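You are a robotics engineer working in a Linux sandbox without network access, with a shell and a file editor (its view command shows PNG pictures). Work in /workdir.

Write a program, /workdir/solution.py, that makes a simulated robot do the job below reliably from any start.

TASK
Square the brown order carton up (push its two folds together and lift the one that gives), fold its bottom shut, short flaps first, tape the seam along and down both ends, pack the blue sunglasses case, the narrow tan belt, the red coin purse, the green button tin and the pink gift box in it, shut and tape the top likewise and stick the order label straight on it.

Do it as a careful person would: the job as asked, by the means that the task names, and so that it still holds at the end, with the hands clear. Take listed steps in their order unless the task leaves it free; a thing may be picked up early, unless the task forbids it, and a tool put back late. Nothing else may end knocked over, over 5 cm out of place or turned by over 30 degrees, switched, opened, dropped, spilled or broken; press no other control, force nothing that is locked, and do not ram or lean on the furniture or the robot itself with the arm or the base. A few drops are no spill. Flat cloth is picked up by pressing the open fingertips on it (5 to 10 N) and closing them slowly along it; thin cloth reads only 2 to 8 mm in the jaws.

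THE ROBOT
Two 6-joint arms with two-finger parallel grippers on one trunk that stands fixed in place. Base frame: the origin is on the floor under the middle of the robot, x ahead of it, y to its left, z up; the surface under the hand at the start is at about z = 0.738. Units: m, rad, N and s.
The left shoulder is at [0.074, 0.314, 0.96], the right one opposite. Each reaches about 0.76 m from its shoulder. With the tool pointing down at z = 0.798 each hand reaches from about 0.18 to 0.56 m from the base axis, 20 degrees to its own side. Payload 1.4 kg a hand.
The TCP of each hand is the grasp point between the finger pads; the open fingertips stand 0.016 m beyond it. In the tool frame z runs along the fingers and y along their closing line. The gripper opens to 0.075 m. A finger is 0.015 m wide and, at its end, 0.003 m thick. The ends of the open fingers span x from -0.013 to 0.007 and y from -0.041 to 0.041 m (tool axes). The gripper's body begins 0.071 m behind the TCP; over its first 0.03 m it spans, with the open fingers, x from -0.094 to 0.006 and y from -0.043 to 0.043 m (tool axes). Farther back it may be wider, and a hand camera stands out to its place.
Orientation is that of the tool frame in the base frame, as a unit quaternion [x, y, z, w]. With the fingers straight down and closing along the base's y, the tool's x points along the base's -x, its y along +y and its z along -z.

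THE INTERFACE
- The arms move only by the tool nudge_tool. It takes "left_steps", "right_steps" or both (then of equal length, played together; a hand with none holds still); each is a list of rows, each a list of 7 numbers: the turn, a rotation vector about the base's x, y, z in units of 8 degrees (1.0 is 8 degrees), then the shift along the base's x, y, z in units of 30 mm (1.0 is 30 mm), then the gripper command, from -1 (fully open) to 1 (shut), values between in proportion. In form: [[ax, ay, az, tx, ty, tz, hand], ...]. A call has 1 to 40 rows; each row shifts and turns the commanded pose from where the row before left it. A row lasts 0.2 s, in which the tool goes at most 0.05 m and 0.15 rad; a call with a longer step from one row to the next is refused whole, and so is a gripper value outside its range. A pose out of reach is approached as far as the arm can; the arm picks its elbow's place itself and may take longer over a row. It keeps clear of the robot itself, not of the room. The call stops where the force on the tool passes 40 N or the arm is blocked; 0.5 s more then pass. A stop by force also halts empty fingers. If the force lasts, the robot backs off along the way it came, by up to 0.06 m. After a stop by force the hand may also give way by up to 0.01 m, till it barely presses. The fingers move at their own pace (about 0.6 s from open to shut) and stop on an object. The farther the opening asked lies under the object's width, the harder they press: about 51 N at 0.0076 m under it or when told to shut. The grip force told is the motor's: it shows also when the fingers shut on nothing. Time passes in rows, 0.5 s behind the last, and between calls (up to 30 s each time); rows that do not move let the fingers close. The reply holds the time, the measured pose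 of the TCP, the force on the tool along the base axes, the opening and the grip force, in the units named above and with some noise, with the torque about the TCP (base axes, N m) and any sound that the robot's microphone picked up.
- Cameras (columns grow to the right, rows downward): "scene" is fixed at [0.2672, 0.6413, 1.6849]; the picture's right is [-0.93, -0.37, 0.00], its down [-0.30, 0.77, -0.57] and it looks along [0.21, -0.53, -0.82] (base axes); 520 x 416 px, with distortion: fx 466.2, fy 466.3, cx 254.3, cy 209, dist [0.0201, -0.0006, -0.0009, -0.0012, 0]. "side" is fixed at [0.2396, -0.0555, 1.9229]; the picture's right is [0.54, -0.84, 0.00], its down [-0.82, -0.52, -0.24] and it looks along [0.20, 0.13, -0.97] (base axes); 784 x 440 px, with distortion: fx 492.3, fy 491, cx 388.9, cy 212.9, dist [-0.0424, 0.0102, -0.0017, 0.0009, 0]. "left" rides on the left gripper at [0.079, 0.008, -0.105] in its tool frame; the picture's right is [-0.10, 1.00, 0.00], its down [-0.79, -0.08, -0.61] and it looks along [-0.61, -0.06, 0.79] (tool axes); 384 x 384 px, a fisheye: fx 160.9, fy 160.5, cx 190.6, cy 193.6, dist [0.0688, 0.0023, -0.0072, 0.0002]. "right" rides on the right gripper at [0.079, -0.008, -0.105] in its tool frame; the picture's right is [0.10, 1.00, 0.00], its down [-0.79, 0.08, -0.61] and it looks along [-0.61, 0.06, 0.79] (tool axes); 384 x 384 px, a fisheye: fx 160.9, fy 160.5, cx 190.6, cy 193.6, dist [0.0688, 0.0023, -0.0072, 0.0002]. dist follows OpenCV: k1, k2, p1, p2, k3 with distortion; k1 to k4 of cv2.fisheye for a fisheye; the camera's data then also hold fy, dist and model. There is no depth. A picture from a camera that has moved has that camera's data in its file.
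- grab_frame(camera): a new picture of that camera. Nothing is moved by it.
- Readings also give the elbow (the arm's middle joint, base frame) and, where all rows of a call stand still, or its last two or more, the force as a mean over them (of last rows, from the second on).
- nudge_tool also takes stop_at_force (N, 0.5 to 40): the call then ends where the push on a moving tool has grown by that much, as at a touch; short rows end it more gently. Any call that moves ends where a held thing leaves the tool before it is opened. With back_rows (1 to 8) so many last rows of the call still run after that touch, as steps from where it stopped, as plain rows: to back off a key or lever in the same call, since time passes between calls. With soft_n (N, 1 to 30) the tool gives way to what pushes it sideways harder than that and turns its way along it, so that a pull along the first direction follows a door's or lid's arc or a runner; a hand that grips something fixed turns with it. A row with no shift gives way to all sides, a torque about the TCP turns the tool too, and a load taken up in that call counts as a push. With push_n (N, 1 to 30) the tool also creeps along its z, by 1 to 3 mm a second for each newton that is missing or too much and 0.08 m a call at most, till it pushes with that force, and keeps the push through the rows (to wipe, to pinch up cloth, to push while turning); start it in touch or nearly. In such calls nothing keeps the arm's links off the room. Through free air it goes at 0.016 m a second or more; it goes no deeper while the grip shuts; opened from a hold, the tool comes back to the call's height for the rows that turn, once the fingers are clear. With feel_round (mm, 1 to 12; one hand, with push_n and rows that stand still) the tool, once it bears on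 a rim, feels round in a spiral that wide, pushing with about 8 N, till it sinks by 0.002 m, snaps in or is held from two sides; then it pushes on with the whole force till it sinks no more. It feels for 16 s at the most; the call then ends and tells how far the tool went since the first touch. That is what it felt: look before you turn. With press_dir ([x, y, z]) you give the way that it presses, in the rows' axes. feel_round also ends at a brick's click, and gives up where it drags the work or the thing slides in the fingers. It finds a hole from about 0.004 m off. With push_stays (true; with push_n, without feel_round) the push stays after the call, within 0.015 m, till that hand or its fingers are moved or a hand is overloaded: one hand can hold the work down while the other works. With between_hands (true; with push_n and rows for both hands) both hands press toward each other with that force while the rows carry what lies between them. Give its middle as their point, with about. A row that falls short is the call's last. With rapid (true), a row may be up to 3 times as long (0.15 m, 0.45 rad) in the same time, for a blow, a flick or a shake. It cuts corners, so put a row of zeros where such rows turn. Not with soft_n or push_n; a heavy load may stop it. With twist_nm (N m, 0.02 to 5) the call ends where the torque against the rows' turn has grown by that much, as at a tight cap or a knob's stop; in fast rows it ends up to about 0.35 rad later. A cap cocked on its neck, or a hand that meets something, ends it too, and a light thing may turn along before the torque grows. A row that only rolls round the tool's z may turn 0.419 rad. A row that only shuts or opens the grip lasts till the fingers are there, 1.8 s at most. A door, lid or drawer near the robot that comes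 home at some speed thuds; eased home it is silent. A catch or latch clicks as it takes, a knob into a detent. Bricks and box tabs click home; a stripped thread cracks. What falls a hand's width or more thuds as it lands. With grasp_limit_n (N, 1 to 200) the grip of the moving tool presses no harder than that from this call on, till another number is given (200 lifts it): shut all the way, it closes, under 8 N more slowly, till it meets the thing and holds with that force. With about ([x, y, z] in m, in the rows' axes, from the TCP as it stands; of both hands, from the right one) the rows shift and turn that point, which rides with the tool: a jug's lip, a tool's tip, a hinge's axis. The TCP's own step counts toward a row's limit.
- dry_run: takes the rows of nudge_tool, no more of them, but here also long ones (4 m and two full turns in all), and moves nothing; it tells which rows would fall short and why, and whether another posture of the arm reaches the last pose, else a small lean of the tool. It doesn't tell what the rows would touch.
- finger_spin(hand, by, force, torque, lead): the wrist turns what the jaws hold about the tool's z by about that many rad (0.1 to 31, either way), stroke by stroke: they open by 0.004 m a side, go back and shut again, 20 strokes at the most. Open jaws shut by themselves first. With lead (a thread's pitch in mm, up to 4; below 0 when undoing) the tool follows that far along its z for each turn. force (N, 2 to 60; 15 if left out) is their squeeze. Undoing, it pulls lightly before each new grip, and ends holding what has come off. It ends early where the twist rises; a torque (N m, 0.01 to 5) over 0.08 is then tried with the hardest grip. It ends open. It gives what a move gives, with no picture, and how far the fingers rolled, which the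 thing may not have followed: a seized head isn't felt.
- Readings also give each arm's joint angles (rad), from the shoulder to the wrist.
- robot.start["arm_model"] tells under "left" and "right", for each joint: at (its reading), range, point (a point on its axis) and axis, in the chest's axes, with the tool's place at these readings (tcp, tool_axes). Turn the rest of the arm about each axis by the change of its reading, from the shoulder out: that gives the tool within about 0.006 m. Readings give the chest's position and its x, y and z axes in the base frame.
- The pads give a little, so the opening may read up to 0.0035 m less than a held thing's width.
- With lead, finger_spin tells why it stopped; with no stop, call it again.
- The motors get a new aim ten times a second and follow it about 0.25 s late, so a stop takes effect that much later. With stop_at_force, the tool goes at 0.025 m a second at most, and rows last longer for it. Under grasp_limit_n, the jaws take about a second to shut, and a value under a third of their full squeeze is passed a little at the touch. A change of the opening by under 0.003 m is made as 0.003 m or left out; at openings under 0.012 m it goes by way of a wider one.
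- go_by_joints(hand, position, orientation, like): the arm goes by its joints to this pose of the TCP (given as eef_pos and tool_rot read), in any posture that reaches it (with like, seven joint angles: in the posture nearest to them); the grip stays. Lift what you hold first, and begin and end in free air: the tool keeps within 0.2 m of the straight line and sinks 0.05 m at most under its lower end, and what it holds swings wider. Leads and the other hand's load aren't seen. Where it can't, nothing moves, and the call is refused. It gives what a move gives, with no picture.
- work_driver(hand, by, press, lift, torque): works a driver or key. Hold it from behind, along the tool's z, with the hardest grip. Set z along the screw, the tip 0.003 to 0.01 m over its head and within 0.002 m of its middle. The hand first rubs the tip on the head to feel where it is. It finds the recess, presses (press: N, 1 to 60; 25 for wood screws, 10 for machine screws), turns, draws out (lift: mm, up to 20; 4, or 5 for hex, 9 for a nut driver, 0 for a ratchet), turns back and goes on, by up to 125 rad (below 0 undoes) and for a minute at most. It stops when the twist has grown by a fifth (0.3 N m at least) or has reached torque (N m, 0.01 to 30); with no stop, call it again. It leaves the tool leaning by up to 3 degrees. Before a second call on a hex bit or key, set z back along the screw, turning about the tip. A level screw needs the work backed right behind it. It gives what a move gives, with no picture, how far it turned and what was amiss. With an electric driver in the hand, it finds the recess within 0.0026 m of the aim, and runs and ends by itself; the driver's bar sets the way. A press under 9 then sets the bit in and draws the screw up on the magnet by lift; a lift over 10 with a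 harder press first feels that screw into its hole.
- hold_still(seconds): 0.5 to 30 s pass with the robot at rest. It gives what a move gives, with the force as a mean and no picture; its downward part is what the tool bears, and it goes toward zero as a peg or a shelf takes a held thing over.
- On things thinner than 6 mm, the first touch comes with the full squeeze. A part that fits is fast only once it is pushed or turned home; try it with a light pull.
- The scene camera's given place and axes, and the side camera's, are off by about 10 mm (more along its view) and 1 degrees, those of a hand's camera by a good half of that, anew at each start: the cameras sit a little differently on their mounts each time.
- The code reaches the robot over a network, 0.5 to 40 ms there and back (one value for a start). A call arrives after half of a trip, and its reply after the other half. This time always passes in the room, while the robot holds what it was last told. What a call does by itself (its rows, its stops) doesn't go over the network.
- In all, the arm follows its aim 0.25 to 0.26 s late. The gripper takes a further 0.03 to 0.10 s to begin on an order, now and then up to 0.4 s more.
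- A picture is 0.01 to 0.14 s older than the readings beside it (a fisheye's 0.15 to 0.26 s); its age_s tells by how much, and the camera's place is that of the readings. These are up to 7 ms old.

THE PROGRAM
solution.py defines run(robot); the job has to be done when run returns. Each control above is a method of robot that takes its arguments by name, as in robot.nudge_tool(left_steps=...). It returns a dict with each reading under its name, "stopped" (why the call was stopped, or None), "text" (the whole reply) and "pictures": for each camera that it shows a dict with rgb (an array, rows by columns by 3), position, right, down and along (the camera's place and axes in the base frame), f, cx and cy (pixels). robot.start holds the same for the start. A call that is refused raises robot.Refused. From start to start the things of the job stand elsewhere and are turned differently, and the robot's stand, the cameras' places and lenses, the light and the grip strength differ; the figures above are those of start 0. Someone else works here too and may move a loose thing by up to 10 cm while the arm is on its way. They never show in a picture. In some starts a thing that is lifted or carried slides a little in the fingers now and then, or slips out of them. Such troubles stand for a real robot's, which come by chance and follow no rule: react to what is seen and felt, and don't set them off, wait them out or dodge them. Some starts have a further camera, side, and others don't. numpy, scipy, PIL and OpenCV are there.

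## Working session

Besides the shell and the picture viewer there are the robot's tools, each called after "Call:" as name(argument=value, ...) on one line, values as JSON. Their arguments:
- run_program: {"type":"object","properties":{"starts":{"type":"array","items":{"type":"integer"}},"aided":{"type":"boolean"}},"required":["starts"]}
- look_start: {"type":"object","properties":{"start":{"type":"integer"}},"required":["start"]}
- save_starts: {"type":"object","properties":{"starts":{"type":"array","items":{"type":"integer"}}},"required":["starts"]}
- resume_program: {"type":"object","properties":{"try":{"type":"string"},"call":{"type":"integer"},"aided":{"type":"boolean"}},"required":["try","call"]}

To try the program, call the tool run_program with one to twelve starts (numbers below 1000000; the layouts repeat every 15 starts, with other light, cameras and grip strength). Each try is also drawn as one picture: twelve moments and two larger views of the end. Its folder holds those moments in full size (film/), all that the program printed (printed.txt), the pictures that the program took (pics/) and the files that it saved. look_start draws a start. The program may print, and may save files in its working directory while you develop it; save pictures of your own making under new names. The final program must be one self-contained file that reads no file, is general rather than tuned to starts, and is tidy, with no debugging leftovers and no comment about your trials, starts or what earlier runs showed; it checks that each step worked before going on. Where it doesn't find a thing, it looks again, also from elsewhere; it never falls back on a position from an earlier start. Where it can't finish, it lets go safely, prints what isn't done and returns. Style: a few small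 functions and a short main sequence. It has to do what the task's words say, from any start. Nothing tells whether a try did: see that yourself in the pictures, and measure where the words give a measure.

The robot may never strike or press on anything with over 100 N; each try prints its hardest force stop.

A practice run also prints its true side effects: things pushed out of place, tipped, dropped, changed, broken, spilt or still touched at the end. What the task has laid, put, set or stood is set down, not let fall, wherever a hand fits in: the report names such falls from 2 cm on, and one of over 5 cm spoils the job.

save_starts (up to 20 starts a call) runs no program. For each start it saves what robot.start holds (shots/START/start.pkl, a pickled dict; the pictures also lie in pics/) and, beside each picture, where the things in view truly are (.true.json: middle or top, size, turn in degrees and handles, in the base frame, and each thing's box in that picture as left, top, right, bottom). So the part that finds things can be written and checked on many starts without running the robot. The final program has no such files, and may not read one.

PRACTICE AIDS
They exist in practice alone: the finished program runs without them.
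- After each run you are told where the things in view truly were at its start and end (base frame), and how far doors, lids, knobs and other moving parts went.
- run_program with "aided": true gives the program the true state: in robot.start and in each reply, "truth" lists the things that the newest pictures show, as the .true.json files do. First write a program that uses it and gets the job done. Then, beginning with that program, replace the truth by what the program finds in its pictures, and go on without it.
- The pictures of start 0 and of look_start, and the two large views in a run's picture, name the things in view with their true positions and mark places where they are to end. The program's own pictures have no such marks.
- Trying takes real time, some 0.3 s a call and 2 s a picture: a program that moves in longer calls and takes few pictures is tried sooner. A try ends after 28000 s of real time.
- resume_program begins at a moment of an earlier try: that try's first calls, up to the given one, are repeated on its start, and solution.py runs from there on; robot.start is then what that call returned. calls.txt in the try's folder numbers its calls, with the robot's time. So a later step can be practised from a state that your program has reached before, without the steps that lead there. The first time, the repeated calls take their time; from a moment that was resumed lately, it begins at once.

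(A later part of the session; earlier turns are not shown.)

```bash
cd /workdir && cat src/50_carton.py src/60_tape.py
```

```text
# ---------------------------------------------------------------- squaring and turning the carton

DOWN = pointing(0 * X, -Z, Y)
WORKPLACE, SEAM_HEADING = (0.44, 0.02), 158
SHOVED = on_table(0.11, 25, shear=0.25)
ROLLS = np.r_[0, 0, 0:91:15, 90]
# While the carton opens: its angle, the squeeze, the left fold's travel, both hands' lean and
# the left fingertips' height.
OPENING_UP = [(20, 7, 0, 35, -5, 0.001), (35, 6, 0, 35, -8, 0.001), (50, 5, 0, 35, -10, 0.001),
              (65, 5, 0, 35, -10, 0.003), (78, 4, 0.015, 40, -10, 0.008),
              (90, 4, 0.035, 45, -8, 0.012), (105, 3, 0.06, 55, -3, 0.014),
              (120, 3, 0.075, 60, -3, 0.014), (130, 3, 0.08, 60, -3, 0.014)]


def fingertips(hand, base, point, lean, force=0 * Z, face=Z):
    """The tool pose whose fingertips push on a face of `base` at a point, all in its axes.

    Where it would not reach otherwise, the hand leans toward its shoulder.
    """
    point, (force, face) = apply(base, point), [force, face] @ base[:3, :3].T
    reaching = turn(np.cross(point - arm_base(hand), Z), np.arange(0, 40, 0.5))
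    axes = (reaching @ base @ lean @ DOWN)[:, :3, :3]
    stand_off = abs(face @ axes) @ (0.01, 0.003, 0)
    poses = frame(point + np.outer(stand_off, face), axes) @ inverse(FINGERTIP)
    return bearing_on(hand, poses[np.minimum(solve_arm(hand, poses)[1], 0.15).argmax()], force)


def both(pose_for, *values):
    return {hand: pose_for(hand, *values) for hand in HANDS}


def span(rig):
    """How far apart the fingertips of the two hands are."""
    left, right = (place(rig.felt_pose(hand) @ FINGERTIP) for hand in HANDS)
    return norm(left - right)


def resting(rig, poses):
    """The carton's poses, raised or lowered till it stands on the table."""
    lowest = apply(poses, rig.things["carton"].edges())[..., 2].min(-1)
    return shift(z=place(rig.things["table"].pose)[2] - lowest) @ poses


def misplaced(rig, name, pose, margin=0.04, but=()):
    """How much a thing at this pose would crowd the others or hang over the table's edge."""
    edges = rig.things[name].edges()
    crowding = margin - distances(apply(pose, edges), rig.blocks([name, "table", *but])).min()
    overhang = -apply(inverse(rig.things["table"].pose) @ pose, 0.78 * edges)[:, 0].min()
    return max(0, crowding) + 2 * max(0, overhang)


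def free_place(rig, yaw, leeway=0):
    """A pose for the carton with about that heading, in easy reach and with room round it."""
    def pose(x, y, yaw):
        return shift(x, y, height) @ turn(Z, yaw)

    height = place(resting(rig, np.eye(4)))[2]
    return pose(*search(lambda *values: misplaced(rig, "carton", pose(*values)),
                        (*WORKPLACE, yaw), (0.1, 0.15, leeway)))


def facing_place(rig):
    """A free pose in which the carton's long side faces the robot."""
    return free_place(rig, 90 + 110 * place(free_place(rig, 90))[1])


def carton_outlooks(rig, pose):
    above = 0.38 - place(pose - rig.things["table"].pose)[2]
    return [(hand, (-0.11, 0.25 * SIDE[hand], above)) for hand in HANDS]


def find_carton(rig):
    return find(rig, "carton", carton_outlooks(rig, rig.things["carton"].pose), SHOVED, 0.5)


def confirm(rig, shape, pose, failure):
    """Checks that the carton now looks more like this shape and pose than as it did before."""
    views = look_at(rig, pose, carton_outlooks(rig, pose))
    before, after = rig.things["carton"], Thing(shape, pose)
    spot(before, views, SHOVED, 0.55)
    if not spot(after, views, SHOVED, max(0.5, before.score)):
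        raise Trouble(failure)
    rig.things["carton"] = after


def at_flat(hand, flat, y, z, lean, push=0.0, press=0.0):
    """Shut fingertips at the flat carton, leaning outward; `push` is toward the other hand."""
    return fingertips(hand, flat, (0, y, z - 0.002), turn(X, -lean * SIDE[hand]) @ turn(Y, -8),
                      (0, -push * SIDE[hand], -press))


def slide_flat(rig):
    """Slides the flat carton under both hands to where its folds are easy to get at."""
    def on_top(hand, flat, height, force=0 * Z):
        return fingertips(hand, flat, (0, 0.16 * SIDE[hand], height), turn(Y, -8), force)

    def dragging(hand):
        way = place(inverse(goal) @ on_top(hand, goal, 0) - inverse(goal) @ on_top(hand, flat, 0))
        return on_top(hand, goal, 0.008, 3.5 * unit(way) - 7 * Z)

    goal = free_place(rig, 0, 6)
    rig.opening = dict.fromkeys(HANDS, 0)
    for _ in range(4):
        flat = find_carton(rig)
        if effort(flat, goal) < 0.025:
            return flat
        rig.reach(both(on_top, flat, 0.07))
        rig.move(both(on_top, flat, 0.025))
        rig.move(both(on_top, flat, 0.008, -7 * Z), 0.05)
        rig.move(both(dragging), 0.07, 0.3)
        rig.move(both(on_top, goal, 0.07))
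        rig.things["carton"].pose = goal
    raise Trouble("the flat carton does not slide")


def square_up(rig):
    """Pushes the folds together, lifts the right one and carries it past square, as it springs."""
    flat, fold = slide_flat(rig), (LENGTH + WIDTH) / 2

    def squeeze(beyond, height, push=0, lift=0.0):
        return {LEFT: at_flat(LEFT, flat, fold + beyond, height, 35, push, push and 3 + push / 8),
                RIGHT: at_flat(RIGHT, flat, -fold - beyond, height + lift, -5, push)}

    rig.reach(squeeze(0.015, 0.08))
    rig.move(squeeze(0.015, 0.002), 0.1)
    rig.move(squeeze(0.001, 0.001, 2), 0.04)
    rig.move(squeeze(0.001, 0.001, 5), 0.04)
    for push in (6, *range(12, 31, 3)):
        rig.move(squeeze(0.001, 0, push, 0.03), 0.06)
        if span(rig) < 2 * fold - 0.008:
            break
    for angle, push, travel, left_lean, right_lean, height in OPENING_UP:
        _, far, high = LENGTH * Y + apply(turn(X, angle), WIDTH * Y)
        _, push, press = push * unit((0, far, high))
        left = fold - travel
        rig.move({LEFT: at_flat(LEFT, flat, left + 0.002, height, left_lean, push),
                  RIGHT: at_flat(RIGHT, flat, left - far - CARD, high - CARD, right_lean, push, press)},
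                 0.06)
    rig.wait(25)
    rig.move({RIGHT: shift(0, -0.06, 0.072) @ rig.pose[RIGHT]}, 0.012)
    rig.move({hand: shift(0, 0.04 * SIDE[hand], 0.03) @ rig.pose[hand] for hand in HANDS})
    lying = pointing((0, left - LENGTH / 2 - CARD, WIDTH / 2 + CARD), -X, -Z)
    confirm(rig, carton_shape(), flat @ lying, "the carton has not opened")


def spread_on(hand, axle, roll, slant, beyond=0.0, push=0):
    """An open hand that holds an end of the untaped carton square while it rolls with it."""
    side = SIDE[hand]
    axle = axle @ shift(0, side * (END + beyond)) @ turn(Y, roll + slant)
    lean = np.degrees(np.arcsin(0.24 / np.maximum(0.64, -axle[..., 2, 0])))
    axes = -side * (axle @ turn(Z, lean * side))[..., :3, :3]
    tool = pointing(place(axle), axes[..., 1], axes[..., 2]) @ shift(-0.007, 0, -0.016)
    return bearing_on(hand, tool, -side * push * axle[:3, 1]) if push else tool


def shut_on(hand, axle, roll, slant, beyond=0.0, push=0):
    """A shut hand that twirls an end of the taped carton, and needs less room."""
    side = SIDE[hand]
    tool = (axle @ shift(0, side * (END + 0.002 + beyond)) @ turn(Z, side * (slant / 2 - 80))
            @ turn(Y, -76) @ turn(Z, side * (1.1 * roll - 10)) @ DOWN @ inverse(FINGERTIP))
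    return bearing_on(hand, tool, -side * push * axle[:3, 1]) if push else tool


def plan_roll(rig, hold):
    """The carton's last pose, the poses of the axle between the hands, and their slant."""
    def plan(x, y, yaw, slant, grip_x, grip_z):
        poses = resting(rig, shift(x, y) @ turn(Z, yaw) @ turn(Y, ROLLS[2:-1]) @ own)
        way = [start, *(shift(z=0.018) @ [start, *poses]), shift(z=0.002) @ poses[-1]]
        grip = frame(end_wall * (grip_x, 0, grip_z))
        return poses[-1], way @ inverse(own) @ grip @ turn(Y, -ROLLS), slant

    def cost(*values):
        end, axles, slant = plan(*values)
        ease = min(rig.ease(hand, [*hold(hand, axles, ROLLS, slant),
                                   *hold(hand, axles, ROLLS, slant, 0.025)[[0, -1]]],
                            ["carton"]).min() for hand in HANDS)
        return misplaced(rig, "carton", end, 0.02) + max(0, 0.02 - ease)

    start = rig.things["carton"].pose
    own = inverse(frame(place(start)) @ turn(Z, heading(start) - 90)) @ start
    end_wall = abs(own[:3, :3]) @ (0, 0.065, 0.04) - rig.opening[LEFT] / 2
    return plan(*search(cost, (0.44, 0, 0, 20, 0, 0.55), (0.05, 0.15, 12, 20, 1, 0.45)))


def roll_between(rig, hold, axles, slant):
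    """Carries the carton through the axles' poses with an even squeeze, as long as it is felt."""
    beyond = 0.0
    for axle, roll in zip(axles, ROLLS):
        squeeze = 0
        while squeeze < 4.5 and beyond > -0.015:
            rig.move(both(hold, axle, roll, slant, beyond, 7), 0.07)
            squeeze = (rig.force(LEFT) - rig.force(RIGHT))[1] / 2
            beyond += 0.0004 * (squeeze - 7)
        if squeeze < 4.5:
            break
    rig.move(both(hold, axle, roll, slant, 0.025), 0.04)


def tip_over(rig, hold):
    """Squeezes the carton's ends between both hands and rolls it a quarter turn, top away."""
    rig.opening = dict.fromkeys(HANDS, 0.055 * (hold is spread_on))
    find_carton(rig)
    end, axles, slant = plan_roll(rig, hold)
    rig.reach(both(hold, axles[0], 0, slant, 0.025))
    roll_between(rig, hold, axles, slant)
    confirm(rig, rig.things["carton"].shape, end, "the carton has not rolled over")


def turn_upright(rig):
    """Rolls the carton onto its taped end."""
    rig.things["carton"] = Thing(carton_shape(SHUT), rig.things["carton"].pose @ turn(X, 180))
    for _ in range(2):
        insist(rig, tip_over, shut_on)


def steer(rig, goal, pinch):
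    """Pinches the standing carton's ends between shut hands and slides it to a pose."""
    def at_end(hand, pose, beyond=0.0, push=0):
        side, (yaw, lean, roll) = SIDE[hand], postures[hand]
        return fingertips(hand, pose, (side * (END + beyond), 0.055, 0.025),
                          turn(Z, yaw - 0.65 * heading(pose)) @ turn(Y, -lean) @ turn(Z, roll),
                          -side * push * X, side * X)

    def crowding(hand, *posture):
        postures[hand] = posture
        return lack(rig, hand, [at_end(hand, pose, 0.03) for pose in (start, goal)], wanted=0.01)

    start, postures = rig.things["carton"].pose, {LEFT: (-97, 34, 97), RIGHT: (29, 61, -50)}
    rig.opening = dict.fromkeys(HANDS, 0)
    for hand in HANDS:
        postures[hand] = search(functools.partial(crowding, hand), postures[hand], (15, 15, 40), 100)
    rig.reach(both(at_end, start, 0.03))
    rig.move(both(at_end, start, 0, pinch), 0.04)
    poses = [*blend(start, goal @ turn(Z, 0.1 * (heading(goal) - heading(start))), 10), goal]
    rig.move({hand: [at_end(hand, pose, 0, pinch) for pose in poses] for hand in HANDS}, 0.04)
    rig.move(both(at_end, goal, 0.03), 0.04)
    rig.things["carton"].pose = goal


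def bring_carton(rig, goal, lower):
    """Steers the carton, which stands on its open or its shut end, until it is seen at a pose."""
    for tolerance in (0.015, 0.015, 0.02, 0.03, 0.04):
        if effort(find_carton(rig), goal) < tolerance:
            return
        steer(rig, goal, 4 if lower == OPEN else 7)
    raise Trouble("the carton does not slide")


# ---------------------------------------------------------------- taping

GUN_WEIGHT, GUN_CENTRE = 4.5, shift(0.03)
# The gun lies handy for the first grip, but only the second lets the wrist stand it on its roller.
FIRST_GRIP = shift(-0.058, HANDLE_Y, -0.002) @ turn(Y, -20) @ DOWN
SECOND_GRIP = shift(-0.038, HANDLE_Y, -0.002) @ turn(Y, -15) @ turn(Z, 180) @ DOWN
ON_ROLLER = pointing(0 * X, Y, -X) @ inverse(ROLLER)
GUN_BALLS = np.vstack([beads((-0.14, HANDLE_Y, 0, 0.017), (-0.02, HANDLE_Y, 0, 0.017), 5),
                       np.insert(apply(ROLL, outline((0.05,), 0, count=2)), 3, 0.03, axis=1),
                       beads((0.1, -0.02, 0, 0.028), (0.13, -0.04, 0, 0.026), 2)])
# The roller's stations: its place along the seam, its height, the way the card faces there,
# the gun's lean and its push. It is eased round the corners, or the soft wrist would jump.
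RAISED, BEFORE = (-END - 0.03, 0.05, -90, 22), (-END - 0.03, -0.02, -90, 5)
FAR_END = [(-END - 0.02, -0.075, -90, 5, 0), (-END, -0.075, -90, 5, 2), (-END, -0.075, -90, 5, 11),
           (-END, -0.015, -90, 5, 11), (-END, -0.008, -90, 5, 2), (-END, 0.003, 0, 5, 0),
           (0.015 - END, 0, 0, 5, 2), (0.025 - END, 0, 0, 5, 9), (-0.05, 0, 0, 8, 9)]
MIDDLE = [(0.005, 0, 0, 25, 9), (0.06, 0, 0, 40, 9)]
NEAR_END = [(END - 0.02, 0, 0, 40, 9), (END - 0.005, 0, 0, 40, 2), (END, 0.005, 90, 40, 0),
            (END, -0.012, 90, 40, 2), (END, -0.02, 90, 41, 11), (END, -0.085, 90, 47, 11),
            (END, -0.085, 90, 47, 0), (END + 0.06, 0.04, 90, 25, 0)]


def holding_gun(grip, pose, force=0 * Z):
    """The tool pose that bears the gun at a pose and pushes with its roller."""
    tool = bearing_on(RIGHT, pose @ grip, GUN_WEIGHT * Z, inverse(grip) @ GUN_CENTRE)
    return bearing_on(RIGHT, tool, force, inverse(grip) @ ROLLER)


def find_gun(rig):
    outlooks = [(RIGHT, (-0.12, y, 0.25)) for y in (-0.12, 0.04)]
    return find(rig, "tape gun", outlooks, on_table(0.11, 60), 0.55)


def lift_gun(rig, grip):
    rig.opening[RIGHT] = 0.06
    take(rig, RIGHT, "tape gun", grip, 0.021)
    rig.carry(RIGHT, "tape gun", grip, GUN_BALLS)
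    rig.move({RIGHT: holding_gun(grip, shift(z=0.012) @ rig.things["tape gun"].pose)}, 0.05)


def lay_gun(rig, goal):
    """Carries the gun low over the table from where it last lay, and lays it down."""
    gun, grip = rig.things["tape gun"], rig.held[RIGHT].grip
    way = shift(z=0.012) @ blend(gun.pose, goal, 6)
    rig.move({RIGHT: [holding_gun(grip, pose) for pose in way]}, 0.08, 0.4)
    rig.move({RIGHT: goal @ grip}, 0.03)
    rig.release(RIGHT, 0.06)
    gun.pose = goal
    rig.move({RIGHT: rig.pose[RIGHT] @ BACK})


def unhandy(rig, gun, grips):
    poses = gun @ np.array(grips)
    return lack(rig, RIGHT, np.vstack([poses, poses @ BACK]), ["tape gun", "table"], 0.02)


def turning_place(rig, start):
    """Where the gun can be laid down so that both grips are in reach."""
    def pose(x, y, yaw):
        return shift(x, y) @ start @ turn(Z, yaw - heading(start))

    def cost(*values):
        way = zip(blend(start, pose(*values), 4), (0, 0.005, 0.01, 0.02))
        return (unhandy(rig, pose(*values), [FIRST_GRIP, SECOND_GRIP])
                + sum(misplaced(rig, "tape gun", *step) for step in way))

    choices = [search(cost, (0, 0, yaw), (0.15, 0.25, 50)) for yaw in (-50, 75)]
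    return pose(*min(choices, key=lambda values: cost(*values)))


def take_gun(rig, grip, other_grip):
    """Lifts the gun with a grip; where that is out of reach, the other grip turns it first."""
    gun, start = rig.things["tape gun"], find_gun(rig)
    if gun.home is None:
        gun.home = start
    if unhandy(rig, start, [grip]) > 0.015:
        lift_gun(rig, other_grip)
        lay_gun(rig, turning_place(rig, start))
        find_gun(rig)
    lift_gun(rig, grip)


def return_gun(rig):
    take_gun(rig, FIRST_GRIP, SECOND_GRIP)
    lay_gun(rig, rig.things["tape gun"].home)
    if effort(find_gun(rig), rig.things["tape gun"].home) > 0.04:
        raise Trouble("the tape gun is not back in its place")


def gun_at(top, grip, along, height, facing, lean, push=0):
    normal = apply(turn(Y, facing), Z)
    gun = top @ frame((along, 0, height) + ROLLER_RADIUS * normal) @ turn(Y, lean) @ ON_ROLLER
    return holding_gun(grip, gun, -push * top[:3, :3] @ normal)


def taping_place(rig):
    """A free pose for the carton, turned no farther than lets the gun reach its far end."""
    for yaw in range(SEAM_HEADING, 144, -2):
        pose = free_place(rig, yaw)
        if solve_arm(RIGHT, gun_at(pose @ TOP, SECOND_GRIP, *BEFORE))[1] > 0.1:
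            break
    return pose


def sight_gun(rig):
    """Looks along the seam at the carton and the raised gun, which may have slid in the fingers."""
    top = rig.things["carton"].pose @ TOP
    rig.reach({RIGHT: gun_at(top, SECOND_GRIP, *RAISED)})
    tape = rig.things["tape"] = Thing(tape_shape(), rig.felt_pose(RIGHT) @ inverse(SECOND_GRIP) @ ROLLER)
    find(rig, "tape", [(LEFT, top[:3, :3] @ (0.42, 0, 0.1))], np.array([0, 0, 0.05, 0, 0.2, 0, 0]), 0.4)
    recheck(rig, "carton", tape.views)
    rig.held[RIGHT] = rig.held[RIGHT]._replace(grip=ROLLER @ inverse(tape.pose) @ rig.felt_pose(RIGHT))


def tape_seam(rig):
    """Rolls tape up the far end, along the seam and down the near end, the left hand holding."""
    def holding(height, press=0, push=0.0):
        x, y, yaw, sway, lean = hold
        return fingertips(LEFT, top, (x, y, height), turn(Z, yaw) @ turn(X, sway) @ turn(Y, -lean),
                          (push, 0, -press))

    def crowding(*values):
        hold[:] = values
        return max(0, ROOMY - rig.ease(LEFT, holding(0.003), ["carton"], late).min())

    def roll(stations, held):
        """Keeps the roller on its track through the stations. Tells whether tape came off."""
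        sounds = ""
        for along, height, facing, lean, push in stations:
            ways = {RIGHT: gun_at(top @ frame(trim), grip, along, height, facing, lean, push)}
            if held:
                ways[LEFT] = holding(0, 20, 0.45 * push * facing / 90)
            rig.move(ways, 0.04, 0.25)
            felt = place(inverse(top) @ rig.felt_pose(RIGHT) @ inverse(grip) @ ROLLER)
            trim[:] = np.clip(trim + 0.6 * (along * X - felt), -0.015, 0.015) * (not facing, 1, 0)
            sounds += str(rig.reading.get("heard"))
        return "rip" in sounds

    top, grip = rig.things["carton"].pose @ TOP, rig.held[RIGHT].grip
    trim, hold = np.zeros(3), [0.06, 0, 180, 0, 40]
    late = np.array([gun_at(top, grip, *station[:4]) for station in (MIDDLE[-1], *NEAR_END)])
    rig.opening[LEFT] = WIDE
    rig.reach({LEFT: holding(0.075), RIGHT: gun_at(top, grip, *BEFORE)})
    rig.move({LEFT: [holding(0, 6), holding(0, 20)]}, 0.04)
    roll(FAR_END, True)
    rig.move({LEFT: [holding(0), holding(0) @ shift(z=-0.06)]}, 0.06)
    rig.opening[LEFT] = 0
    rig.park(LEFT)
    caught = roll(MIDDLE, False)
    hold[:] = search(crowding, (-0.03, -0.04, 150, -30, 30), (0.06, 0.02, 60, 20, 12))
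    rig.go(LEFT, holding(0.06))
    rig.move({LEFT: [holding(0), holding(0, 20)]}, 0.05)
    roll(NEAR_END, True)
    rig.move({LEFT: [holding(0), holding(0.06)]}, 0.06)
    if not caught:
        raise Trouble("the tape has not caught")


def use_gun(rig, lower):
    """Fetches the gun, runs it over the carton and lays it down again."""
    bring_carton(rig, taping_place(rig), lower)
    take_gun(rig, SECOND_GRIP, FIRST_GRIP)
    raised = shift(z=0.06) @ rig.things["tape gun"].pose
    rig.move({RIGHT: holding_gun(SECOND_GRIP, raised)})
    sight_gun(rig)
    tape_seam(rig)
    rig.things["carton"].shape = carton_shape(lower, SHUT)
    rig.reach({RIGHT: holding_gun(rig.held[RIGHT].grip, raised)})
    lay_gun(rig, rig.things["tape gun"].pose)


def taped_share(view, face, start, end):
    """How much of a stretch along a face's x looks yellower than the card beside it."""
    x, y = np.meshgrid(np.arange(start, end, 0.004), np.r_[-0.012:0.012:4j, -0.05, -0.04, 0.04, 0.05])
    pixels = view.pixels(apply(face, np.dstack([x, y, 0 * x]))).astype(np.float32)
    red, _, blue = np.moveaxis(cv2.remap(cv2.blur(view.rgb, (3, 3)), pixels, None, cv2.INTER_LINEAR), 2, 0)
    tape, card = (blue / (red + 1.0)).reshape(2, 4, -1).mean(1)
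    return np.mean(tape < 0.8 * card)


def tape_shut(rig, lower):
    """Tapes the carton's upper end, and checks the seam and both ends with the gun put away."""
    insist(rig, use_gun, lower)
    insist(rig, return_gun)
    insist(rig, bring_carton, facing_place(rig), lower)
    top, shares = rig.things["carton"].pose @ TOP, []
    for hand in HANDS:
        edge = top @ turn(Z, 90 - 90 * SIDE[hand]) @ shift(END)
        view, = look_at(rig, edge, [(hand, edge[:3, :3] @ (0.13, 0, 0.15))])
        shares += [taped_share(view, edge, -END, -0.01), taped_share(view, edge @ turn(Y, 90), 0.01, 0.045)]
    print("  tape", np.round(shares, 2))
    if min(shares) < 0.6:
        raise Trouble("the tape has gaps")
```

```bash
cd /workdir && cat src/70_pack.py src/80_label.py src/90_main.py; cat full.sh gom.sh tr.sh dev.py seq.py tmp/l.py ed.py
```

```text
# ---------------------------------------------------------------- packing

EASY_REACH, GRIP_HEIGHT = 0.43, 0.022
FLOOR = shift(z=0.0065 - WALL / 2)
# Where each thing goes on the carton's floor. The left end stays free for its flap to swing in.
SLOTS = {"sunglasses case": (-0.028, -0.04, 0), "belt": (-0.062, 0.036, 0),
         "gift box": (0.002, 0.038, 0), "button tin": (-0.062, 0.036, 0.028),
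         "coin purse": (-0.028, -0.04, 0.034)}


def find_tray(rig):
    outlooks = [(LEFT, offset) for offset in ((-0.2, 0.1, 0.25), (0, -0.2, 0.25), (-0.05, 0, 0.3))]
    return find(rig, "tray", outlooks, on_table(0.11, 30), 0.5)


def find_goods(rig):
    """Finds the tray afresh, and the things on it or near it."""
    tray, floor = rig.things["tray"], find_tray(rig) @ shift(z=TRAY_FLOOR)
    tray.shape = tray_shape(laden=False)
    for name, good in GOODS.items():
        rig.things[name] = Thing(good_shape(*good), floor)
        spot(rig.things[name], tray.views, on_table(0.2, 90), 0.35, 4000)


def drag_tray(rig, goal):
    """Pinches the tray's rim and slides the tray to a pose."""
    tray = rig.things["tray"]
    grips = np.array([gripping(point, quarter + 90 * (abs(point[0]) > 0.1), 0, lean)
                      for point in np.delete(outline(TRAY, 0.019, grown=-0.002), np.s_[::6], 0)
                      for quarter in (0, 180) for lean in (0, 12, 25)])
    rig.opening[LEFT] = 0.03
    poses = np.array([tray.pose @ grips, goal @ grips])
    ease = rig.ease(LEFT, np.vstack([poses, poses @ BACK]), ["tray", "table", *GOODS]).min(0)
    ease = np.minimum(ease, rig.clearance(LEFT, poses[0], ["tray", "table"]) + 0.005)
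    grip = grips[(np.minimum(ease, 0.02) - 0.02 * grips[:, 2, 2]).argmax()]
    take(rig, LEFT, "tray", grip, 0.003, 30)
    rig.move({LEFT: goal @ grip}, 0.04)
    rig.grip(LEFT, 0.02)
    rig.move({LEFT: goal @ grip @ BACK})
    tray.pose = goal


def near_place(rig):
    """Where the tray is out of the way, and near enough to take things from it from above."""
    def pose(x, y):
        return shift(x, y) @ rig.things["tray"].pose

    def cost(*values):
        too_far = norm((place(pose(*values)) - arm_base(LEFT))[:2]) - EASY_REACH
        return 0.3 * max(0, too_far) + misplaced(rig, "tray", pose(*values), but=GOODS)

    return pose(*search(cost, (0, 0), (0.25, 0.25)))


def fetch_tray(rig):
    tray = rig.things["tray"]
    rig.park(RIGHT)
    find_goods(rig)
    if tray.home is None:
        tray.home = tray.pose
    goal = near_place(rig)
    if effort(tray.pose, goal) > 0.03:
        drag_tray(rig, goal)
        find_goods(rig)
    if norm(place(tray.pose - goal)) > 0.035:
        raise Trouble("the tray has not come near")


def return_tray(rig):
    for tolerance in (0.02, 0.03, 0.04):
        if effort(find_tray(rig), rig.things["tray"].home) < tolerance:
            return
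        drag_tray(rig, rig.things["tray"].home)
    raise Trouble("the tray is not back in its place")


def plan_grip(rig, name, lean):
    """A grip on one of the goods, in its frame, that leans about so much."""
    def grip(yaw, sway, lean):
        return gripping(GRIP_HEIGHT * Z, yaw, sway, lean)

    def cost(*values):
        pose = rig.things[name].pose @ grip(*values)
        return (lack(rig, LEFT, [pose, pose @ BACK], [name, "tray", "table"], 0.012)
                + 0.0001 * (abs(values[1]) + abs(values[2] - lean)))

    plan = GOODS[name][1]
    choices = [search(cost, (yaw, 0, lean), (45 if len(plan) == 1 else 4, 10, 45 - lean), 150)
               for yaw in range(0, 360, 90 if plan[0] == plan[-1] else 180)]
    return grip(*min(choices, key=lambda values: cost(*values)))


def way_into_carton(rig, slot):
    """Tool poses from above the flaps to just over a slot; the arm has to lean more, the higher it is."""
    def pose(height, x, y, *angles):
        return floor @ gripping((x, y, height + GRIP_HEIGHT), *angles)

    floor, values, way = rig.things["carton"].pose @ FLOOR, (*slot[:2], 180, 0, 15), []
    for height in np.linspace(slot[2] + 0.025, 0.225, 6):
        values = search(lambda *values: lack(rig, LEFT, pose(height, *values), ["table"]),
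                        values, (0.025, 0.02, 15, 12, 15) if way else (0, 0, 8, 10, 20), 250)
        way.insert(0, pose(height, *values))
    return np.array(way)


def pack(rig, name):
    """Takes one of the goods and sets it down in its slot."""
    good, width = rig.things[name], GOODS[name][1][-1]
    find(rig, name, [(LEFT, (-0.14, 0.07, 0.19)), (LEFT, (-0.03, -0.14, 0.2))], on_table(0.11, 90), 0.4)
    rig.opening[LEFT] = width
    slanted = way_into_carton(rig, SLOTS[name])[-1]
    rig.opening[LEFT] = WIDE
    grip = plan_grip(rig, name, np.degrees(np.arcsin(-slanted[2, 0])))
    take(rig, LEFT, name, grip, width, 20)
    rig.carry(LEFT, name, grip, np.insert(good.edges(), 3, 0, axis=1))
    rig.move({LEFT: [shift(z=0.015) @ rig.pose[LEFT], shift(z=0.015) @ rig.pose[LEFT] @ BACK]}, 0.08)
    way = way_into_carton(rig, SLOTS[name])
    rig.reach({LEFT: way[0]})
    lowest = apply(inverse(rig.things["carton"].pose @ FLOOR) @ way[-1] @ inverse(grip), good.edges())
    rig.move({LEFT: [*way, shift(z=SLOTS[name][2] + 0.002 - lowest[:, 2].min()) @ way[-1]]}, 0.06)
    if rig.gap(LEFT) < 0.01:
        raise Trouble(f"the {name} has slipped out")
    rig.release(LEFT, width + 0.012)
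    rig.move({LEFT: way[::-1]}, 0.1)
    del rig.things[name]


# ---------------------------------------------------------------- the label

PINCHED = shift(0.014 - LABEL[0] / 2)
DROOPING = PINCHED @ turn(Y, 45) @ inverse(PINCHED)
PEELING = shift([0, -0.03, -0.05, -0.05], 0, [0, 0.01, 0.05, 0.12])
LAYING = shift([0.036, 0.036, 0.018, 0.006, 0], 0, [0.1, 0.077, 0.057, 0.034, 0.013])
LEAVING = shift([-0.04, -0.1], 0, [0.013, 0.063])
LABEL_OUTLOOKS = [(LEFT, (x, 0.14, 0.17)) for x in (-0.06, 0.06)]


def pinching(tilt, yaw, side):
    """A grip on the label's free end, in the label's frame."""
    return (PINCHED @ turn(Y, tilt) @ turn(Z, yaw) @ pointing(0 * X, X, side * Z)
            @ inverse(FINGERTIP))


def label_place(rig):
    """The middle of the near top flap."""
    return rig.things["carton"].pose @ TOP @ shift(0, 0.041)


def peel_label(rig):
    """Draws the label off its feeder with a grip that also serves for laying it down."""
    def cost(tilt, yaw, side):
        grip = pinching(tilt, yaw, side)
        return (lack(rig, RIGHT, feeder.pose @ [grip @ BACK, *(PEELING @ grip)], ["label feeder"], 0.02)
                + lack(rig, RIGHT, label_place(rig) @ LAYING[:-1] @ pinching(35, yaw, side)))

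    feeder, rig.opening[RIGHT] = rig.things["label feeder"], 0.035
    find(rig, "label feeder", [(RIGHT, (-0.12, y, 0.18)) for y in (-0.08, 0.1)], on_table(0.11, 30), 0.4)
    choices = [search(cost, (25, 0, side), (20, 50, 0)) for side in (-1, 1)]
    tilt, yaw, side = min(choices, key=lambda values: cost(*values))
    take(rig, RIGHT, "label feeder", pinching(tilt, yaw, side), 0)
    rig.move({RIGHT: feeder.pose @ PEELING @ pinching(tilt, yaw, side)}, 0.04)
    label = rig.things["label"] = Thing(label_shape(DROOPING), feeder.pose)
    rig.carry(RIGHT, "label", pinching(35, yaw, side), np.insert(label.edges(), 3, 0.005, axis=1))


def dabbing(label, x, y, height, press=0):
    return fingertips(LEFT, label, (x, y, height), turn(Z, 200) @ turn(Y, -25), -press * Z)


def lay_label(rig):
    """Lays the label down from its far end, and holds it there while the fingers slip off it."""
    label, hovering, grip = rig.things["label"], label_place(rig) @ LAYING[0], rig.held[RIGHT].grip
    rig.reach({RIGHT: hovering @ grip})
    label.pose, rig.opening[LEFT] = hovering, 0
    grip = inverse(find(rig, "label", LABEL_OUTLOOKS, on_table(0.02, 12), 0.45)) @ hovering @ grip
    spot(rig.things["carton"], label.views, SHOVED, 0.55)
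    label.pose = label_place(rig)
    rig.go(LEFT, dabbing(label.pose, 0.1, 0, 0.05))
    rig.move({RIGHT: label.pose @ LAYING @ grip}, 0.04)
    rig.move({LEFT: [dabbing(label.pose, 0.015, 0, 0.03), dabbing(label.pose, 0.015, 0, 0, 8)]}, 0.06)
    rig.release(RIGHT, 0.008)
    rig.move({RIGHT: label.pose @ LEAVING @ grip}, 0.025)
    rig.move({LEFT: dabbing(label.pose, 0.015, 0, 0.03)})


def stick_label(rig):
    """Presses the label on all over, and checks that it lies straight."""
    if RIGHT in rig.held:
        lay_label(rig)
    target = label_place(rig)
    rig.things["label"] = Thing(label_shape(), target)
    spots = list(itertools.product(np.linspace(0.048, -0.048, 7), (0, -0.026, 0.026)))
    rig.reach({LEFT: dabbing(target, *spots[0], 0.03)})
    rig.move({LEFT: [dabbing(target, *spot, *step) for spot in spots
                     for step in ((0.015, 0), (0, 7), (0, 7), (0, 7), (0.015, 0), (0.015, 0))]})
    label = find(rig, "label", LABEL_OUTLOOKS, on_table(0.03, 20), 0.45)
    spot(rig.things["carton"], rig.things["label"].views, SHOVED, 0.55)
    if abs(heading(inverse(label_place(rig)) @ label)) > 8:
        raise Defeat("the label has stuck crooked")


# ---------------------------------------------------------------- the job

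STEPS = [("finding the things", map_table),
         ("squaring the carton up", square_up),
         ("standing it bottom up", tip_over, spread_on),
         ("folding the short bottom flaps", fold_short_flaps, OPEN),
         ("folding the long bottom flaps", fold_long_flaps, OPEN),
         ("taping the bottom", tape_shut, OPEN),
         ("turning the carton upright", turn_upright),
         ("fetching the tray", fetch_tray),
         *[(f"packing the {name}", pack, name) for name in SLOTS],
         ("putting the tray back", return_tray),
         ("folding the short top flaps", fold_short_flaps, SHUT),
         ("folding the long top flaps", fold_long_flaps, SHUT),
         ("taping the top", tape_shut, SHUT),
         ("taking the label", peel_label),
         ("sticking it on", stick_label)]


def run(robot):
    rig = Rig(robot)
    for number, (_, *step) in enumerate(STEPS):
        try:
            insist(rig, *step)
        except Defeat as trouble:
            print(f"Stopping: {trouble}. Not done:", ", ".join(name for name, *_ in STEPS[number:]))
            break
    with contextlib.suppress(Trouble):
        let_go(rig)
        for hand in HANDS:
            rig.park(hand)
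#!/bin/bash
cat > /workdir/solution.py <<F
import sys; sys.path.insert(0,'/workdir')
from seq import *
def run(robot):
    rig=Rig(Spy(robot))
    with open('out.txt','w',1) as f, contextlib.redirect_stdout(f): ${1:-steps(rig)}
F
#!/bin/bash
# gom.sh '{start:(run,call,"statements"),...}'  -> throw-away solution.py that resumes by the start in its folder name
cat > /workdir/solution.py <<F
import sys; sys.path.insert(0,'/workdir')
from seq import *
def run(robot):
    s=int(os.getcwd().split('start')[-1].split('_')[0]);r,n,todo=$1[s]
    rig=load('%03d_start%d'%(r,s),n,robot)
    with open('out.txt','w',1) as f, contextlib.redirect_stdout(f):
        save(rig)
        try: exec(todo,{**globals(),'rig':rig})
        except Trouble as e: print('TROUBLE',e,[f.name for f in __import__('traceback').extract_tb(e.__traceback__)])
F
#!/bin/bash
for d in runs/$1_start*; do echo "== $d"; grep -E "TROUBLE|GAVE|ALL DONE|LABEL|  tape|!!|  # " $d/out.txt | grep -vE "\['heard: (rip|snap|, )*'\]" | sed "s/'insist', //g;s/'logged', //g;s/, '_play2', 'play'//" | cut -c1-${2:-170} | uniq -f3; done
"""dev helpers: loads src/*.py into this namespace, wraps the robot to log truth and to checkpoint."""
import glob as _g, pickle, os, time, sys, copy
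for _f in sorted(_g.glob('/workdir/src/[0-9]*.py')): exec(compile(open(_f).read(),_f,'exec'))
np.set_printoptions(precision=3,suppress=True,linewidth=200)
A=np.array;rad=np.radians;deg=np.degrees
NAMES={'sunglasses case':'blue sunglasses case','belt':'narrow tan belt','coin purse':'red coin purse','button tin':'green button tin','gift box':'pink gift box','tape gun':'red tape gun','label':'order label','label feeder':'order label','tray':'cream picking tray'}
class Spy:
    """stands in for robot: counts calls, keeps truth, prints unusual reply lines"""
    def __init__(s,robot,n=0):
        s.r=robot;s.start=robot.start;s.Refused=robot.Refused;s.n=n;s.T={};s.now={};s.took(robot.start,False)
    def took(s,r,show=True):
        if 'truth' in r:
            s.now={t['name'].replace('brown order carton ',''):t for t in r['truth']};s.T.update(s.now)
        extra=[l for l in r['text'].split('\n') if not l.startswith(('time','left_','right_','chest','stops so','taken')) and 'joints allow' not in l]
        if extra and show:print('  #',s.n,extra)
    def __getattr__(s,k):
        if k.startswith('__') or k=='r': raise AttributeError(k)
        def f(**kw):
            s.n+=1;r=getattr(s.r,k)(**kw);s.took(r);return r
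        return f
    def __getstate__(s): return dict(n=s.n,T=s.T,now=s.now)
_look=Rig.look
def _look2(s,*hands):
    V=_look(s,*hands);os.makedirs('v',exist_ok=True)
    for i,v in enumerate(V):
        v.truth=dict(s.robot.now);v.n=s.robot.n-len(V)+1+i;v.things={k:Thing(t.shape,t.pose) for k,t in s.things.items()}
        pickle.dump(v,open('v/%04d.pkl'%v.n,'wb'));cv2.imwrite('v/%04d.png'%v.n,v.rgb[...,::-1])
    return V
Rig.look=_look2
def snap(rig,*cams):
    os.makedirs('v',exist_ok=True)
    for c in cams or ['scene']: cv2.imwrite('v/%04d.png'%(rig.robot.n+1),rig.robot.grab_frame(camera=c)['pictures'][c]['rgb'][...,::-1])
def ang(rig): return ' '.join(''.join(w[0] for w in k.split())+'=%d'%t['now'] for k,t in sorted(rig.robot.now.items()) if 'now' in t and abs(t['now'])>1.9 and not(getattr(rig,'trace',0)==2 and abs(t['now']-90)<4) and k not in('back wall','right wall'))
def st(rig,tag,hands=HANDS):
    c=rig.robot.now.get('brown order carton',{})
    print(rig.robot.n,tag,*[f"{h[0].upper()}{rig.force(h).round().astype(int)}" for h in hands],'|',ang(rig),c.get('centre',''),c.get('yaw',''),c.get('tilt',''),gunst(rig),flush=True)
def gunst(rig):
    if RIGHT not in rig.held or not np.allclose(rig.held[RIGHT].grip,SECOND_GRIP) or not hasattr(rig,'gauge'): return ''
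    G=rig.felt_pose(RIGHT)@inverse(SECOND_GRIP);top=rig.things['carton'].pose@shift(z=WALL/2+CARD/2);F=inverse(top)@G@ROLLER;t=rig.robot.now.get('red tape gun')
    mm=lambda v:(A(v)*1000).round().astype(int)
    return 'roller %s lam %.0f tilt %.0f'%(mm(place(F)),deg(np.arctan2(-F[0,0],-F[2,0])),deg(F[2,2]))+(' inhand %s %s'%tuple(mm(apply(inverse(G)@rig.gauge,[t['centre'],t['handles'][0]]))) if t else '')+' Ltip %s'%mm(place(inverse(top)@rig.felt_pose(LEFT)@FINGERTIP))
def save(rig,*more):
    pickle.dump((rig,*more),open('ck%d.pkl'%rig.robot.n,'wb'));print('CK',rig.robot.n,'t=%.0f'%rig.reading['time'])
def fixkeys(r):
    RIG[0]=r;r.held={h:l for h,l in getattr(r,'held',{}).items() if isinstance(l,Load)};[t.__dict__.setdefault(k,v) for t in r.things.values() for k,v in(('home',None),('score',0))]
    if 'label feeder' not in r.things: r.things['label feeder']=r.things.pop('label')
def load(run,n,robot=None):
    x=pickle.load(open(_g.glob(f'/workdir/runs/{run}*/ck{n}.pkl')[0],'rb'))
    x[0].__dict__.setdefault('held',{});x[0].trace=0;fixkeys(x[0]);[t.__dict__.setdefault('views',[]) for t in x[0].things.values()]
    if robot:
        T=x[0].robot.T;x[0].robot=Spy(robot,n);x[0].robot.T={**T,**x[0].robot.T}
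    return x if len(x)>1 else x[0]
def view(run,n): return pickle.load(open(_g.glob(f'/workdir/runs/{run}*/v/{n:04d}.pkl')[0],'rb'))
def dmm(a,b): d=difference(a,b);return '%s %s'%((d[:3]*1000).round().astype(int),deg(d[3:]).round(1))
_play=Arms.play
def _play2(s,paths,**o):
    for h,P in paths.items():
        q,m=solve_arm(h,A(P))
        if m.min()<0.02: print('!! reach',s.robot.n+1,h,m.argmin(),len(P),m.min().round(2),q[m.argmin()])
    r=None
    try: _play(s,paths,**o)
    except Trouble as e: r=e
    with open('log.pkl','ab') as f: pickle.dump(dict(n=s.robot.n,opening=dict(s.opening),sent=dict(s.sent),pose=dict(s.pose),felt={h:s.felt_pose(h) for h in HANDS},truth=s.robot.now,r={k:v for k,v in s.reading.items() if k not in('pictures','truth')}),f)
    if getattr(s,'trace',0): st(s,sys._getframe(2).f_code.co_name)
    if r: raise r
Arms.play=_play2
def log(run):
    out=[]
    with open(_g.glob(f'/workdir/runs/{run}*/log.pkl')[0],'rb') as f:
        while True:
            try: out.append(pickle.load(f))
            except EOFError: return out
def ortho(v,F,xr,yr,res=0.0005,grid=0.02):
    """picture of the plane z=0 of frame F; x to the right, y up"""
    x,y=np.meshgrid(np.arange(*xr,res),np.arange(yr[1],yr[0],-res))
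    p=v.pixels(apply(F,np.stack([x,y,0*x],-1))).astype(np.float32)
    im=cv2.remap(v.rgb,p[...,0],p[...,1],cv2.INTER_CUBIC)
    if grid:
        for gx in np.arange(-1,1,grid):
            for gy in np.arange(-1,1,grid):
                cv2.circle(im,(int(round((gx-xr[0])/res)),int(round((yr[1]-gy)/res))),1 if min(abs(gx),abs(gy))>1e-6 else 2,(0,0,255),-1)
    return im
def show(ims,cols=2,to='/workdir/tmp/a.png'):
    rows=[np.hstack(ims[i:i+cols]) for i in range(0,len(ims),cols)];W=max(r.shape[1] for r in rows)
    cv2.imwrite(to,np.vstack([np.pad(r,((0,0),(0,W-r.shape[1]),(0,0))) for r in rows])[...,::-1])
def overlay(v,shape,pose,k=2):
    im=v.rgb.copy();im[v.clear==0]//=2;im=cv2.resize(im,None,fx=k,fy=k,interpolation=2)
    for c,w,p,*f in shape.marks:
        if f: d=apply(inverse(pose),place(v.pose))-p;p=p[dot(d,f[0])*dot(d,f[1])<0]
        for q in (v.pixels(apply(pose,p))+.5)*k-.5: cv2.circle(im,q.round().astype(int).tolist(),1,(0,0,255) if w>0 else (255,0,255),-1)
    return im
def true_pose(T,name,near):
    """truth in the frame convention of the program (the symmetric variant nearest to `near`)"""
    if name=='carton':
        c=T.get('brown order carton');w=T.get('back wall')
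        if not(c and w): return None
        if w['now']>170: return frame(w['pivot'][:2]+[c['foot_top_z'][0]])@turn(Z,deg(np.arctan2(-w['axis'][1],-w['axis'][0])))@shift(0,.205,0)
        F=pointing((A(c['centre'])+w['centre'])/2,w['axis'],np.cross(w['axis'],A(w['pivot'])-w['centre']));V=A([F@turn(a,d) for a,d in((X,0),(X,180),(Y,180),(Z,180))])
    elif NAMES.get(name) in T:
        t=T[NAMES[name]];F=frame(t['centre'])@turn(Z,t['yaw'])
        if name in GOODS or name=='tray': F=F@shift(z=-t['size'][2]/2)
        V=F@turn(Z,np.arange(0,360,1 if name in('belt','button tin') else 90))
    else: return None
    return V[effort(near,V).argmin()]
_spot=spot;_fit=fit;LAST={}
def fit(views,shape,*a):
    if not views: return a[0],1
    r=_fit(views,shape,*a);len(views)==1 and print('  [%.2f]'%r[1],end='');LAST['fit']=r
    if len(views)<6 and os.path.isdir('v'): show([overlay(v,shape,r[0]) for v in views],3,'v/fit%04d.png'%views[-1].n)
    return r
def spot(t,views,*a):
    if not views: return True
    rig=RIG[0];name=next((k for k,v in rig.things.items() if v is t),'carton');conf=sys._getframe(1).f_code.co_name=='confirm'
    before=t.pose;ok=_spot(t,views,*a);T={}
    if conf and t is rig.things['carton']: print('  (before %.2f)'%t.score,end='');return ok
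    for v in views:T.update(v.truth)
    F=true_pose(T,name,t.pose);G=getattr(rig,'gauge',None)
    if G is None and F is not None and ok: rig.__dict__.setdefault('pairs',[]).append((place(F),place(t.pose)))
    if G is not None or not ok or name in('board','table') or not T:
        print('  see',rig.robot.n,name,'%.2f'%LAST['fit'][1],'' if ok else 'NO',place(t.pose)[:2],'%.0f'%heading(t.pose),'skew %.0f'%t.skew if abs(t.skew)>.1 else '','moved %.0f'%(1000*norm(place(before)-place(t.pose))),'err '+dmm(G@F,t.pose) if F is not None and G is not None else '',flush=True)
    if G is None and name=='tray' and hasattr(rig,'pairs'):
        a,b=map(A,zip(*rig.pairs));ca,cb=(a-a.mean(0))@[1,1j,0],(b-b.mean(0))@[1,1j,0]
        rig.gauge=frame(b[0])@turn(Z,deg(np.angle((cb*ca.conj()).sum())))@frame(-a[0]);print('  gauge',dmm(np.eye(4),rig.gauge),((apply(rig.gauge,a)-b)[1:,:2]*1000).round().ravel())
    return ok
RIG=[None];_insist=insist
def insist(rig,step,*d):
    def logged(rig,*d):
        try: r=step(rig,*d)
        except Trouble as e:
            print('TROUBLE',rig.robot.n,e,[f.name for f in __import__('traceback').extract_tb(e.__traceback__)][1:]);st(rig,'  state');snap(rig)
            rig.troubles=getattr(rig,'troubles',0)+1
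            if rig.troubles>=getattr(rig,'patience',5): raise Abort()
            raise
        st(rig,'DONE '+step.__name__);AFTER_STEP.get(step.__name__,len)(rig) if step.__name__ in AFTER_STEP else 0;save(rig);return r
    return _insist(rig,logged,*d)
class Abort(Exception): pass
AFTER_STEP={}
def steps(rig,first=0,last=99):
    RIG[0]=rig;rig.troubles=0
    try:
        for i,(name,*s) in list(enumerate(STEPS))[first:last]: print('STEP',i,name);insist(rig,*s)
        if last==99: let_go(rig);[rig.park(h) for h in HANDS];print('ALL DONE')
    except (Abort,Trouble,Defeat) as e: print('GAVE UP',e)
def why(s,h,P):
    q,m=solve_arm(h,P);M,R=s.balls(h,P);o=[]
    for k,b in [*[(k,t.blocks()) for k,t in s.things.items()],('body',BODY)]:
        d=distances(M,b)-R
        if k=='body': d[:7]=1
        if d.min()<.012:o.append('%s #%d %.0f'%(k,d.argmin(),1000*d.min()))
    return '%s room %.2f %s %s all %.0f'%(h,m,q.round(1) if m<.1 else '',o,1000*s.clearance(h,P,other=s.pose[OTHER[h]]))
_go=Rig.go
def _go2(s,h,goals):
    try: return _go(s,h,goals)
    except Trouble: print('  WHY goal',why(s,h,np.reshape(goals,(-1,4,4))[0]),'| from',why(s,h,s.pose[h]));raise
Rig.go=_go2
def wire(v,shape,pose,k=4,size=700):
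    E=edge_points(shape.blocks,12);px=(v.pixels(apply(pose,E))+.5)*k-.5;im=cv2.resize(v.rgb,None,fx=k,fy=k,interpolation=2)
    for q in px: cv2.circle(im,q.round().astype(int).tolist(),1,(0,0,255),-1)
    c=(px.min(0)+px.max(0))/2;r=int(np.ptp(px,axis=0).max()+60)
    return cv2.resize(cv2.getRectSubPix(im,(r,r),tuple(c)),(size,size),interpolation=cv2.INTER_AREA)
from dev import *
import dev
def inspect(rig,far=True):
    if not isinstance(rig.robot,Spy): return
    C=rig.things['carton'].pose;ims=[]
    for h,t,o in((LEFT,(0,0,.05),(0,-.03,.2)),(LEFT,(.12,0,.02),(.17,-.13*(heading(C)>120),.13)),(RIGHT,(-.12,0,.02),(-.17,.04,.13))):
        rig.park(OTHER[h]) if len(ims)!=1 else 0
        rig.aim(h,apply(C,t),C[:3,:3]@o);v=rig.look(h)[0]
        F=C@(shift(z=.053) if not t[0] else shift(np.sign(t[0])*.123,0,0)@turn(Z,90*np.sign(t[0]))@turn(X,90))
        ims.append(ortho(v,F,(-.14,.14) if not t[0] else (-.07,.07),(-.09,.09),.0005))
    show(ims,3,'tape.png')
def goods(rig):
    if not isinstance(rig.robot,Spy): return
    F=inverse(true_pose(rig.robot.T,'carton',rig.things['carton'].pose)@FLOOR)
    print('   ',*['%s%s t%s'%(n[-4:],(apply(F,t['centre'])*1000).round().astype(int),t.get('tilt')) for n in SLOTS for t in [rig.robot.T[NAMES[n]]] if norm(apply(F,t['centre']))<.2])
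def lb(rig,tag):
    t=rig.robot.T['order label'];C=true_pose(rig.robot.T,'carton',rig.things['carton'].pose)@TOP
    print(tag,(apply(inverse(C),t['centre'])*1000).round(),'yaw %.0f'%((t['yaw']-heading(C))%180-90),'tilt',t['tilt'],t['foot_top_z'])
AFTER_STEP.update(pack=lambda r:r.robot.T and goods(r),stick_label=lambda r:r.robot.T and lb(r,'LABEL'))
"""l.py RUN a b : per move: fingertip (carton frame) commanded, error, force; flap angles; true carton"""
from dev import *
import glob
run,a,b=sys.argv[1],int(sys.argv[2]),int(sys.argv[3])
cks=sorted(int(os.path.basename(f)[2:-4]) for f in glob.glob(f'runs/{run}/ck*.pkl'));rig=load(run,max(c for c in cks if c<=max(a,cks[0])))
vs=sorted(int(os.path.basename(f)[:-4]) for f in glob.glob(f'runs/{run}/v/*.pkl'))
T={};mm=lambda v:str((A(v)*1000).round().astype(int).tolist()).replace(',','')
for e in log(run):
    T.update(e['truth'])
    if not a<=e['n']<=b: continue
    nx=[v for v in vs if v>e["n"]];C=view(run,nx[0] if nx else vs[-1]).things['carton'].pose;Ct=true_pose(T,'carton',C);Ct=rig.gauge@Ct;o=[]
    for h in HANDS:
        P=FINGERTIP
        if len(sys.argv)>4 and h==RIGHT: P=inverse(SECOND_GRIP)@ROLLER
        o.append('%s%s F%s'%(h[0].upper(),mm(place(inverse(C@TOP)@e['felt'][h]@P)),mm(A(e['r'][h+'_wrist_force'])@C[:3,:3]/1000)))
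    print(e['n'],*o,' '.join(''.join(w[0] for w in k.split())+'=%d'%t['now'] for k,t in sorted(e['truth'].items()) if 'now' in t and abs(t['now'])>2.9 and abs(t['now']-90)>1 and k not in('back wall','right wall')),'| C',mm(place(inverse(C)@Ct)),mm(deg(difference(C,Ct)[3:])/1000))
"""tiny editing helpers"""
import glob
def path(k): return k if '.' in k else glob.glob(f'/workdir/src/{k}*')[0]
def rep(k,*pairs):
    p=path(k);s=open(p).read()
    for a,b in zip(pairs[::2],pairs[1::2]):
        assert a in s,(p,a);s=s.replace(a,b)
    open(p,'w').write(s)
def cut(k,start,end,new):
    p=path(k);s=open(p).read();a=s.index(start);b=s.index(end,a+1) if end else len(s)
    open(p,'w').write(s[:a]+new+s[b:])
```

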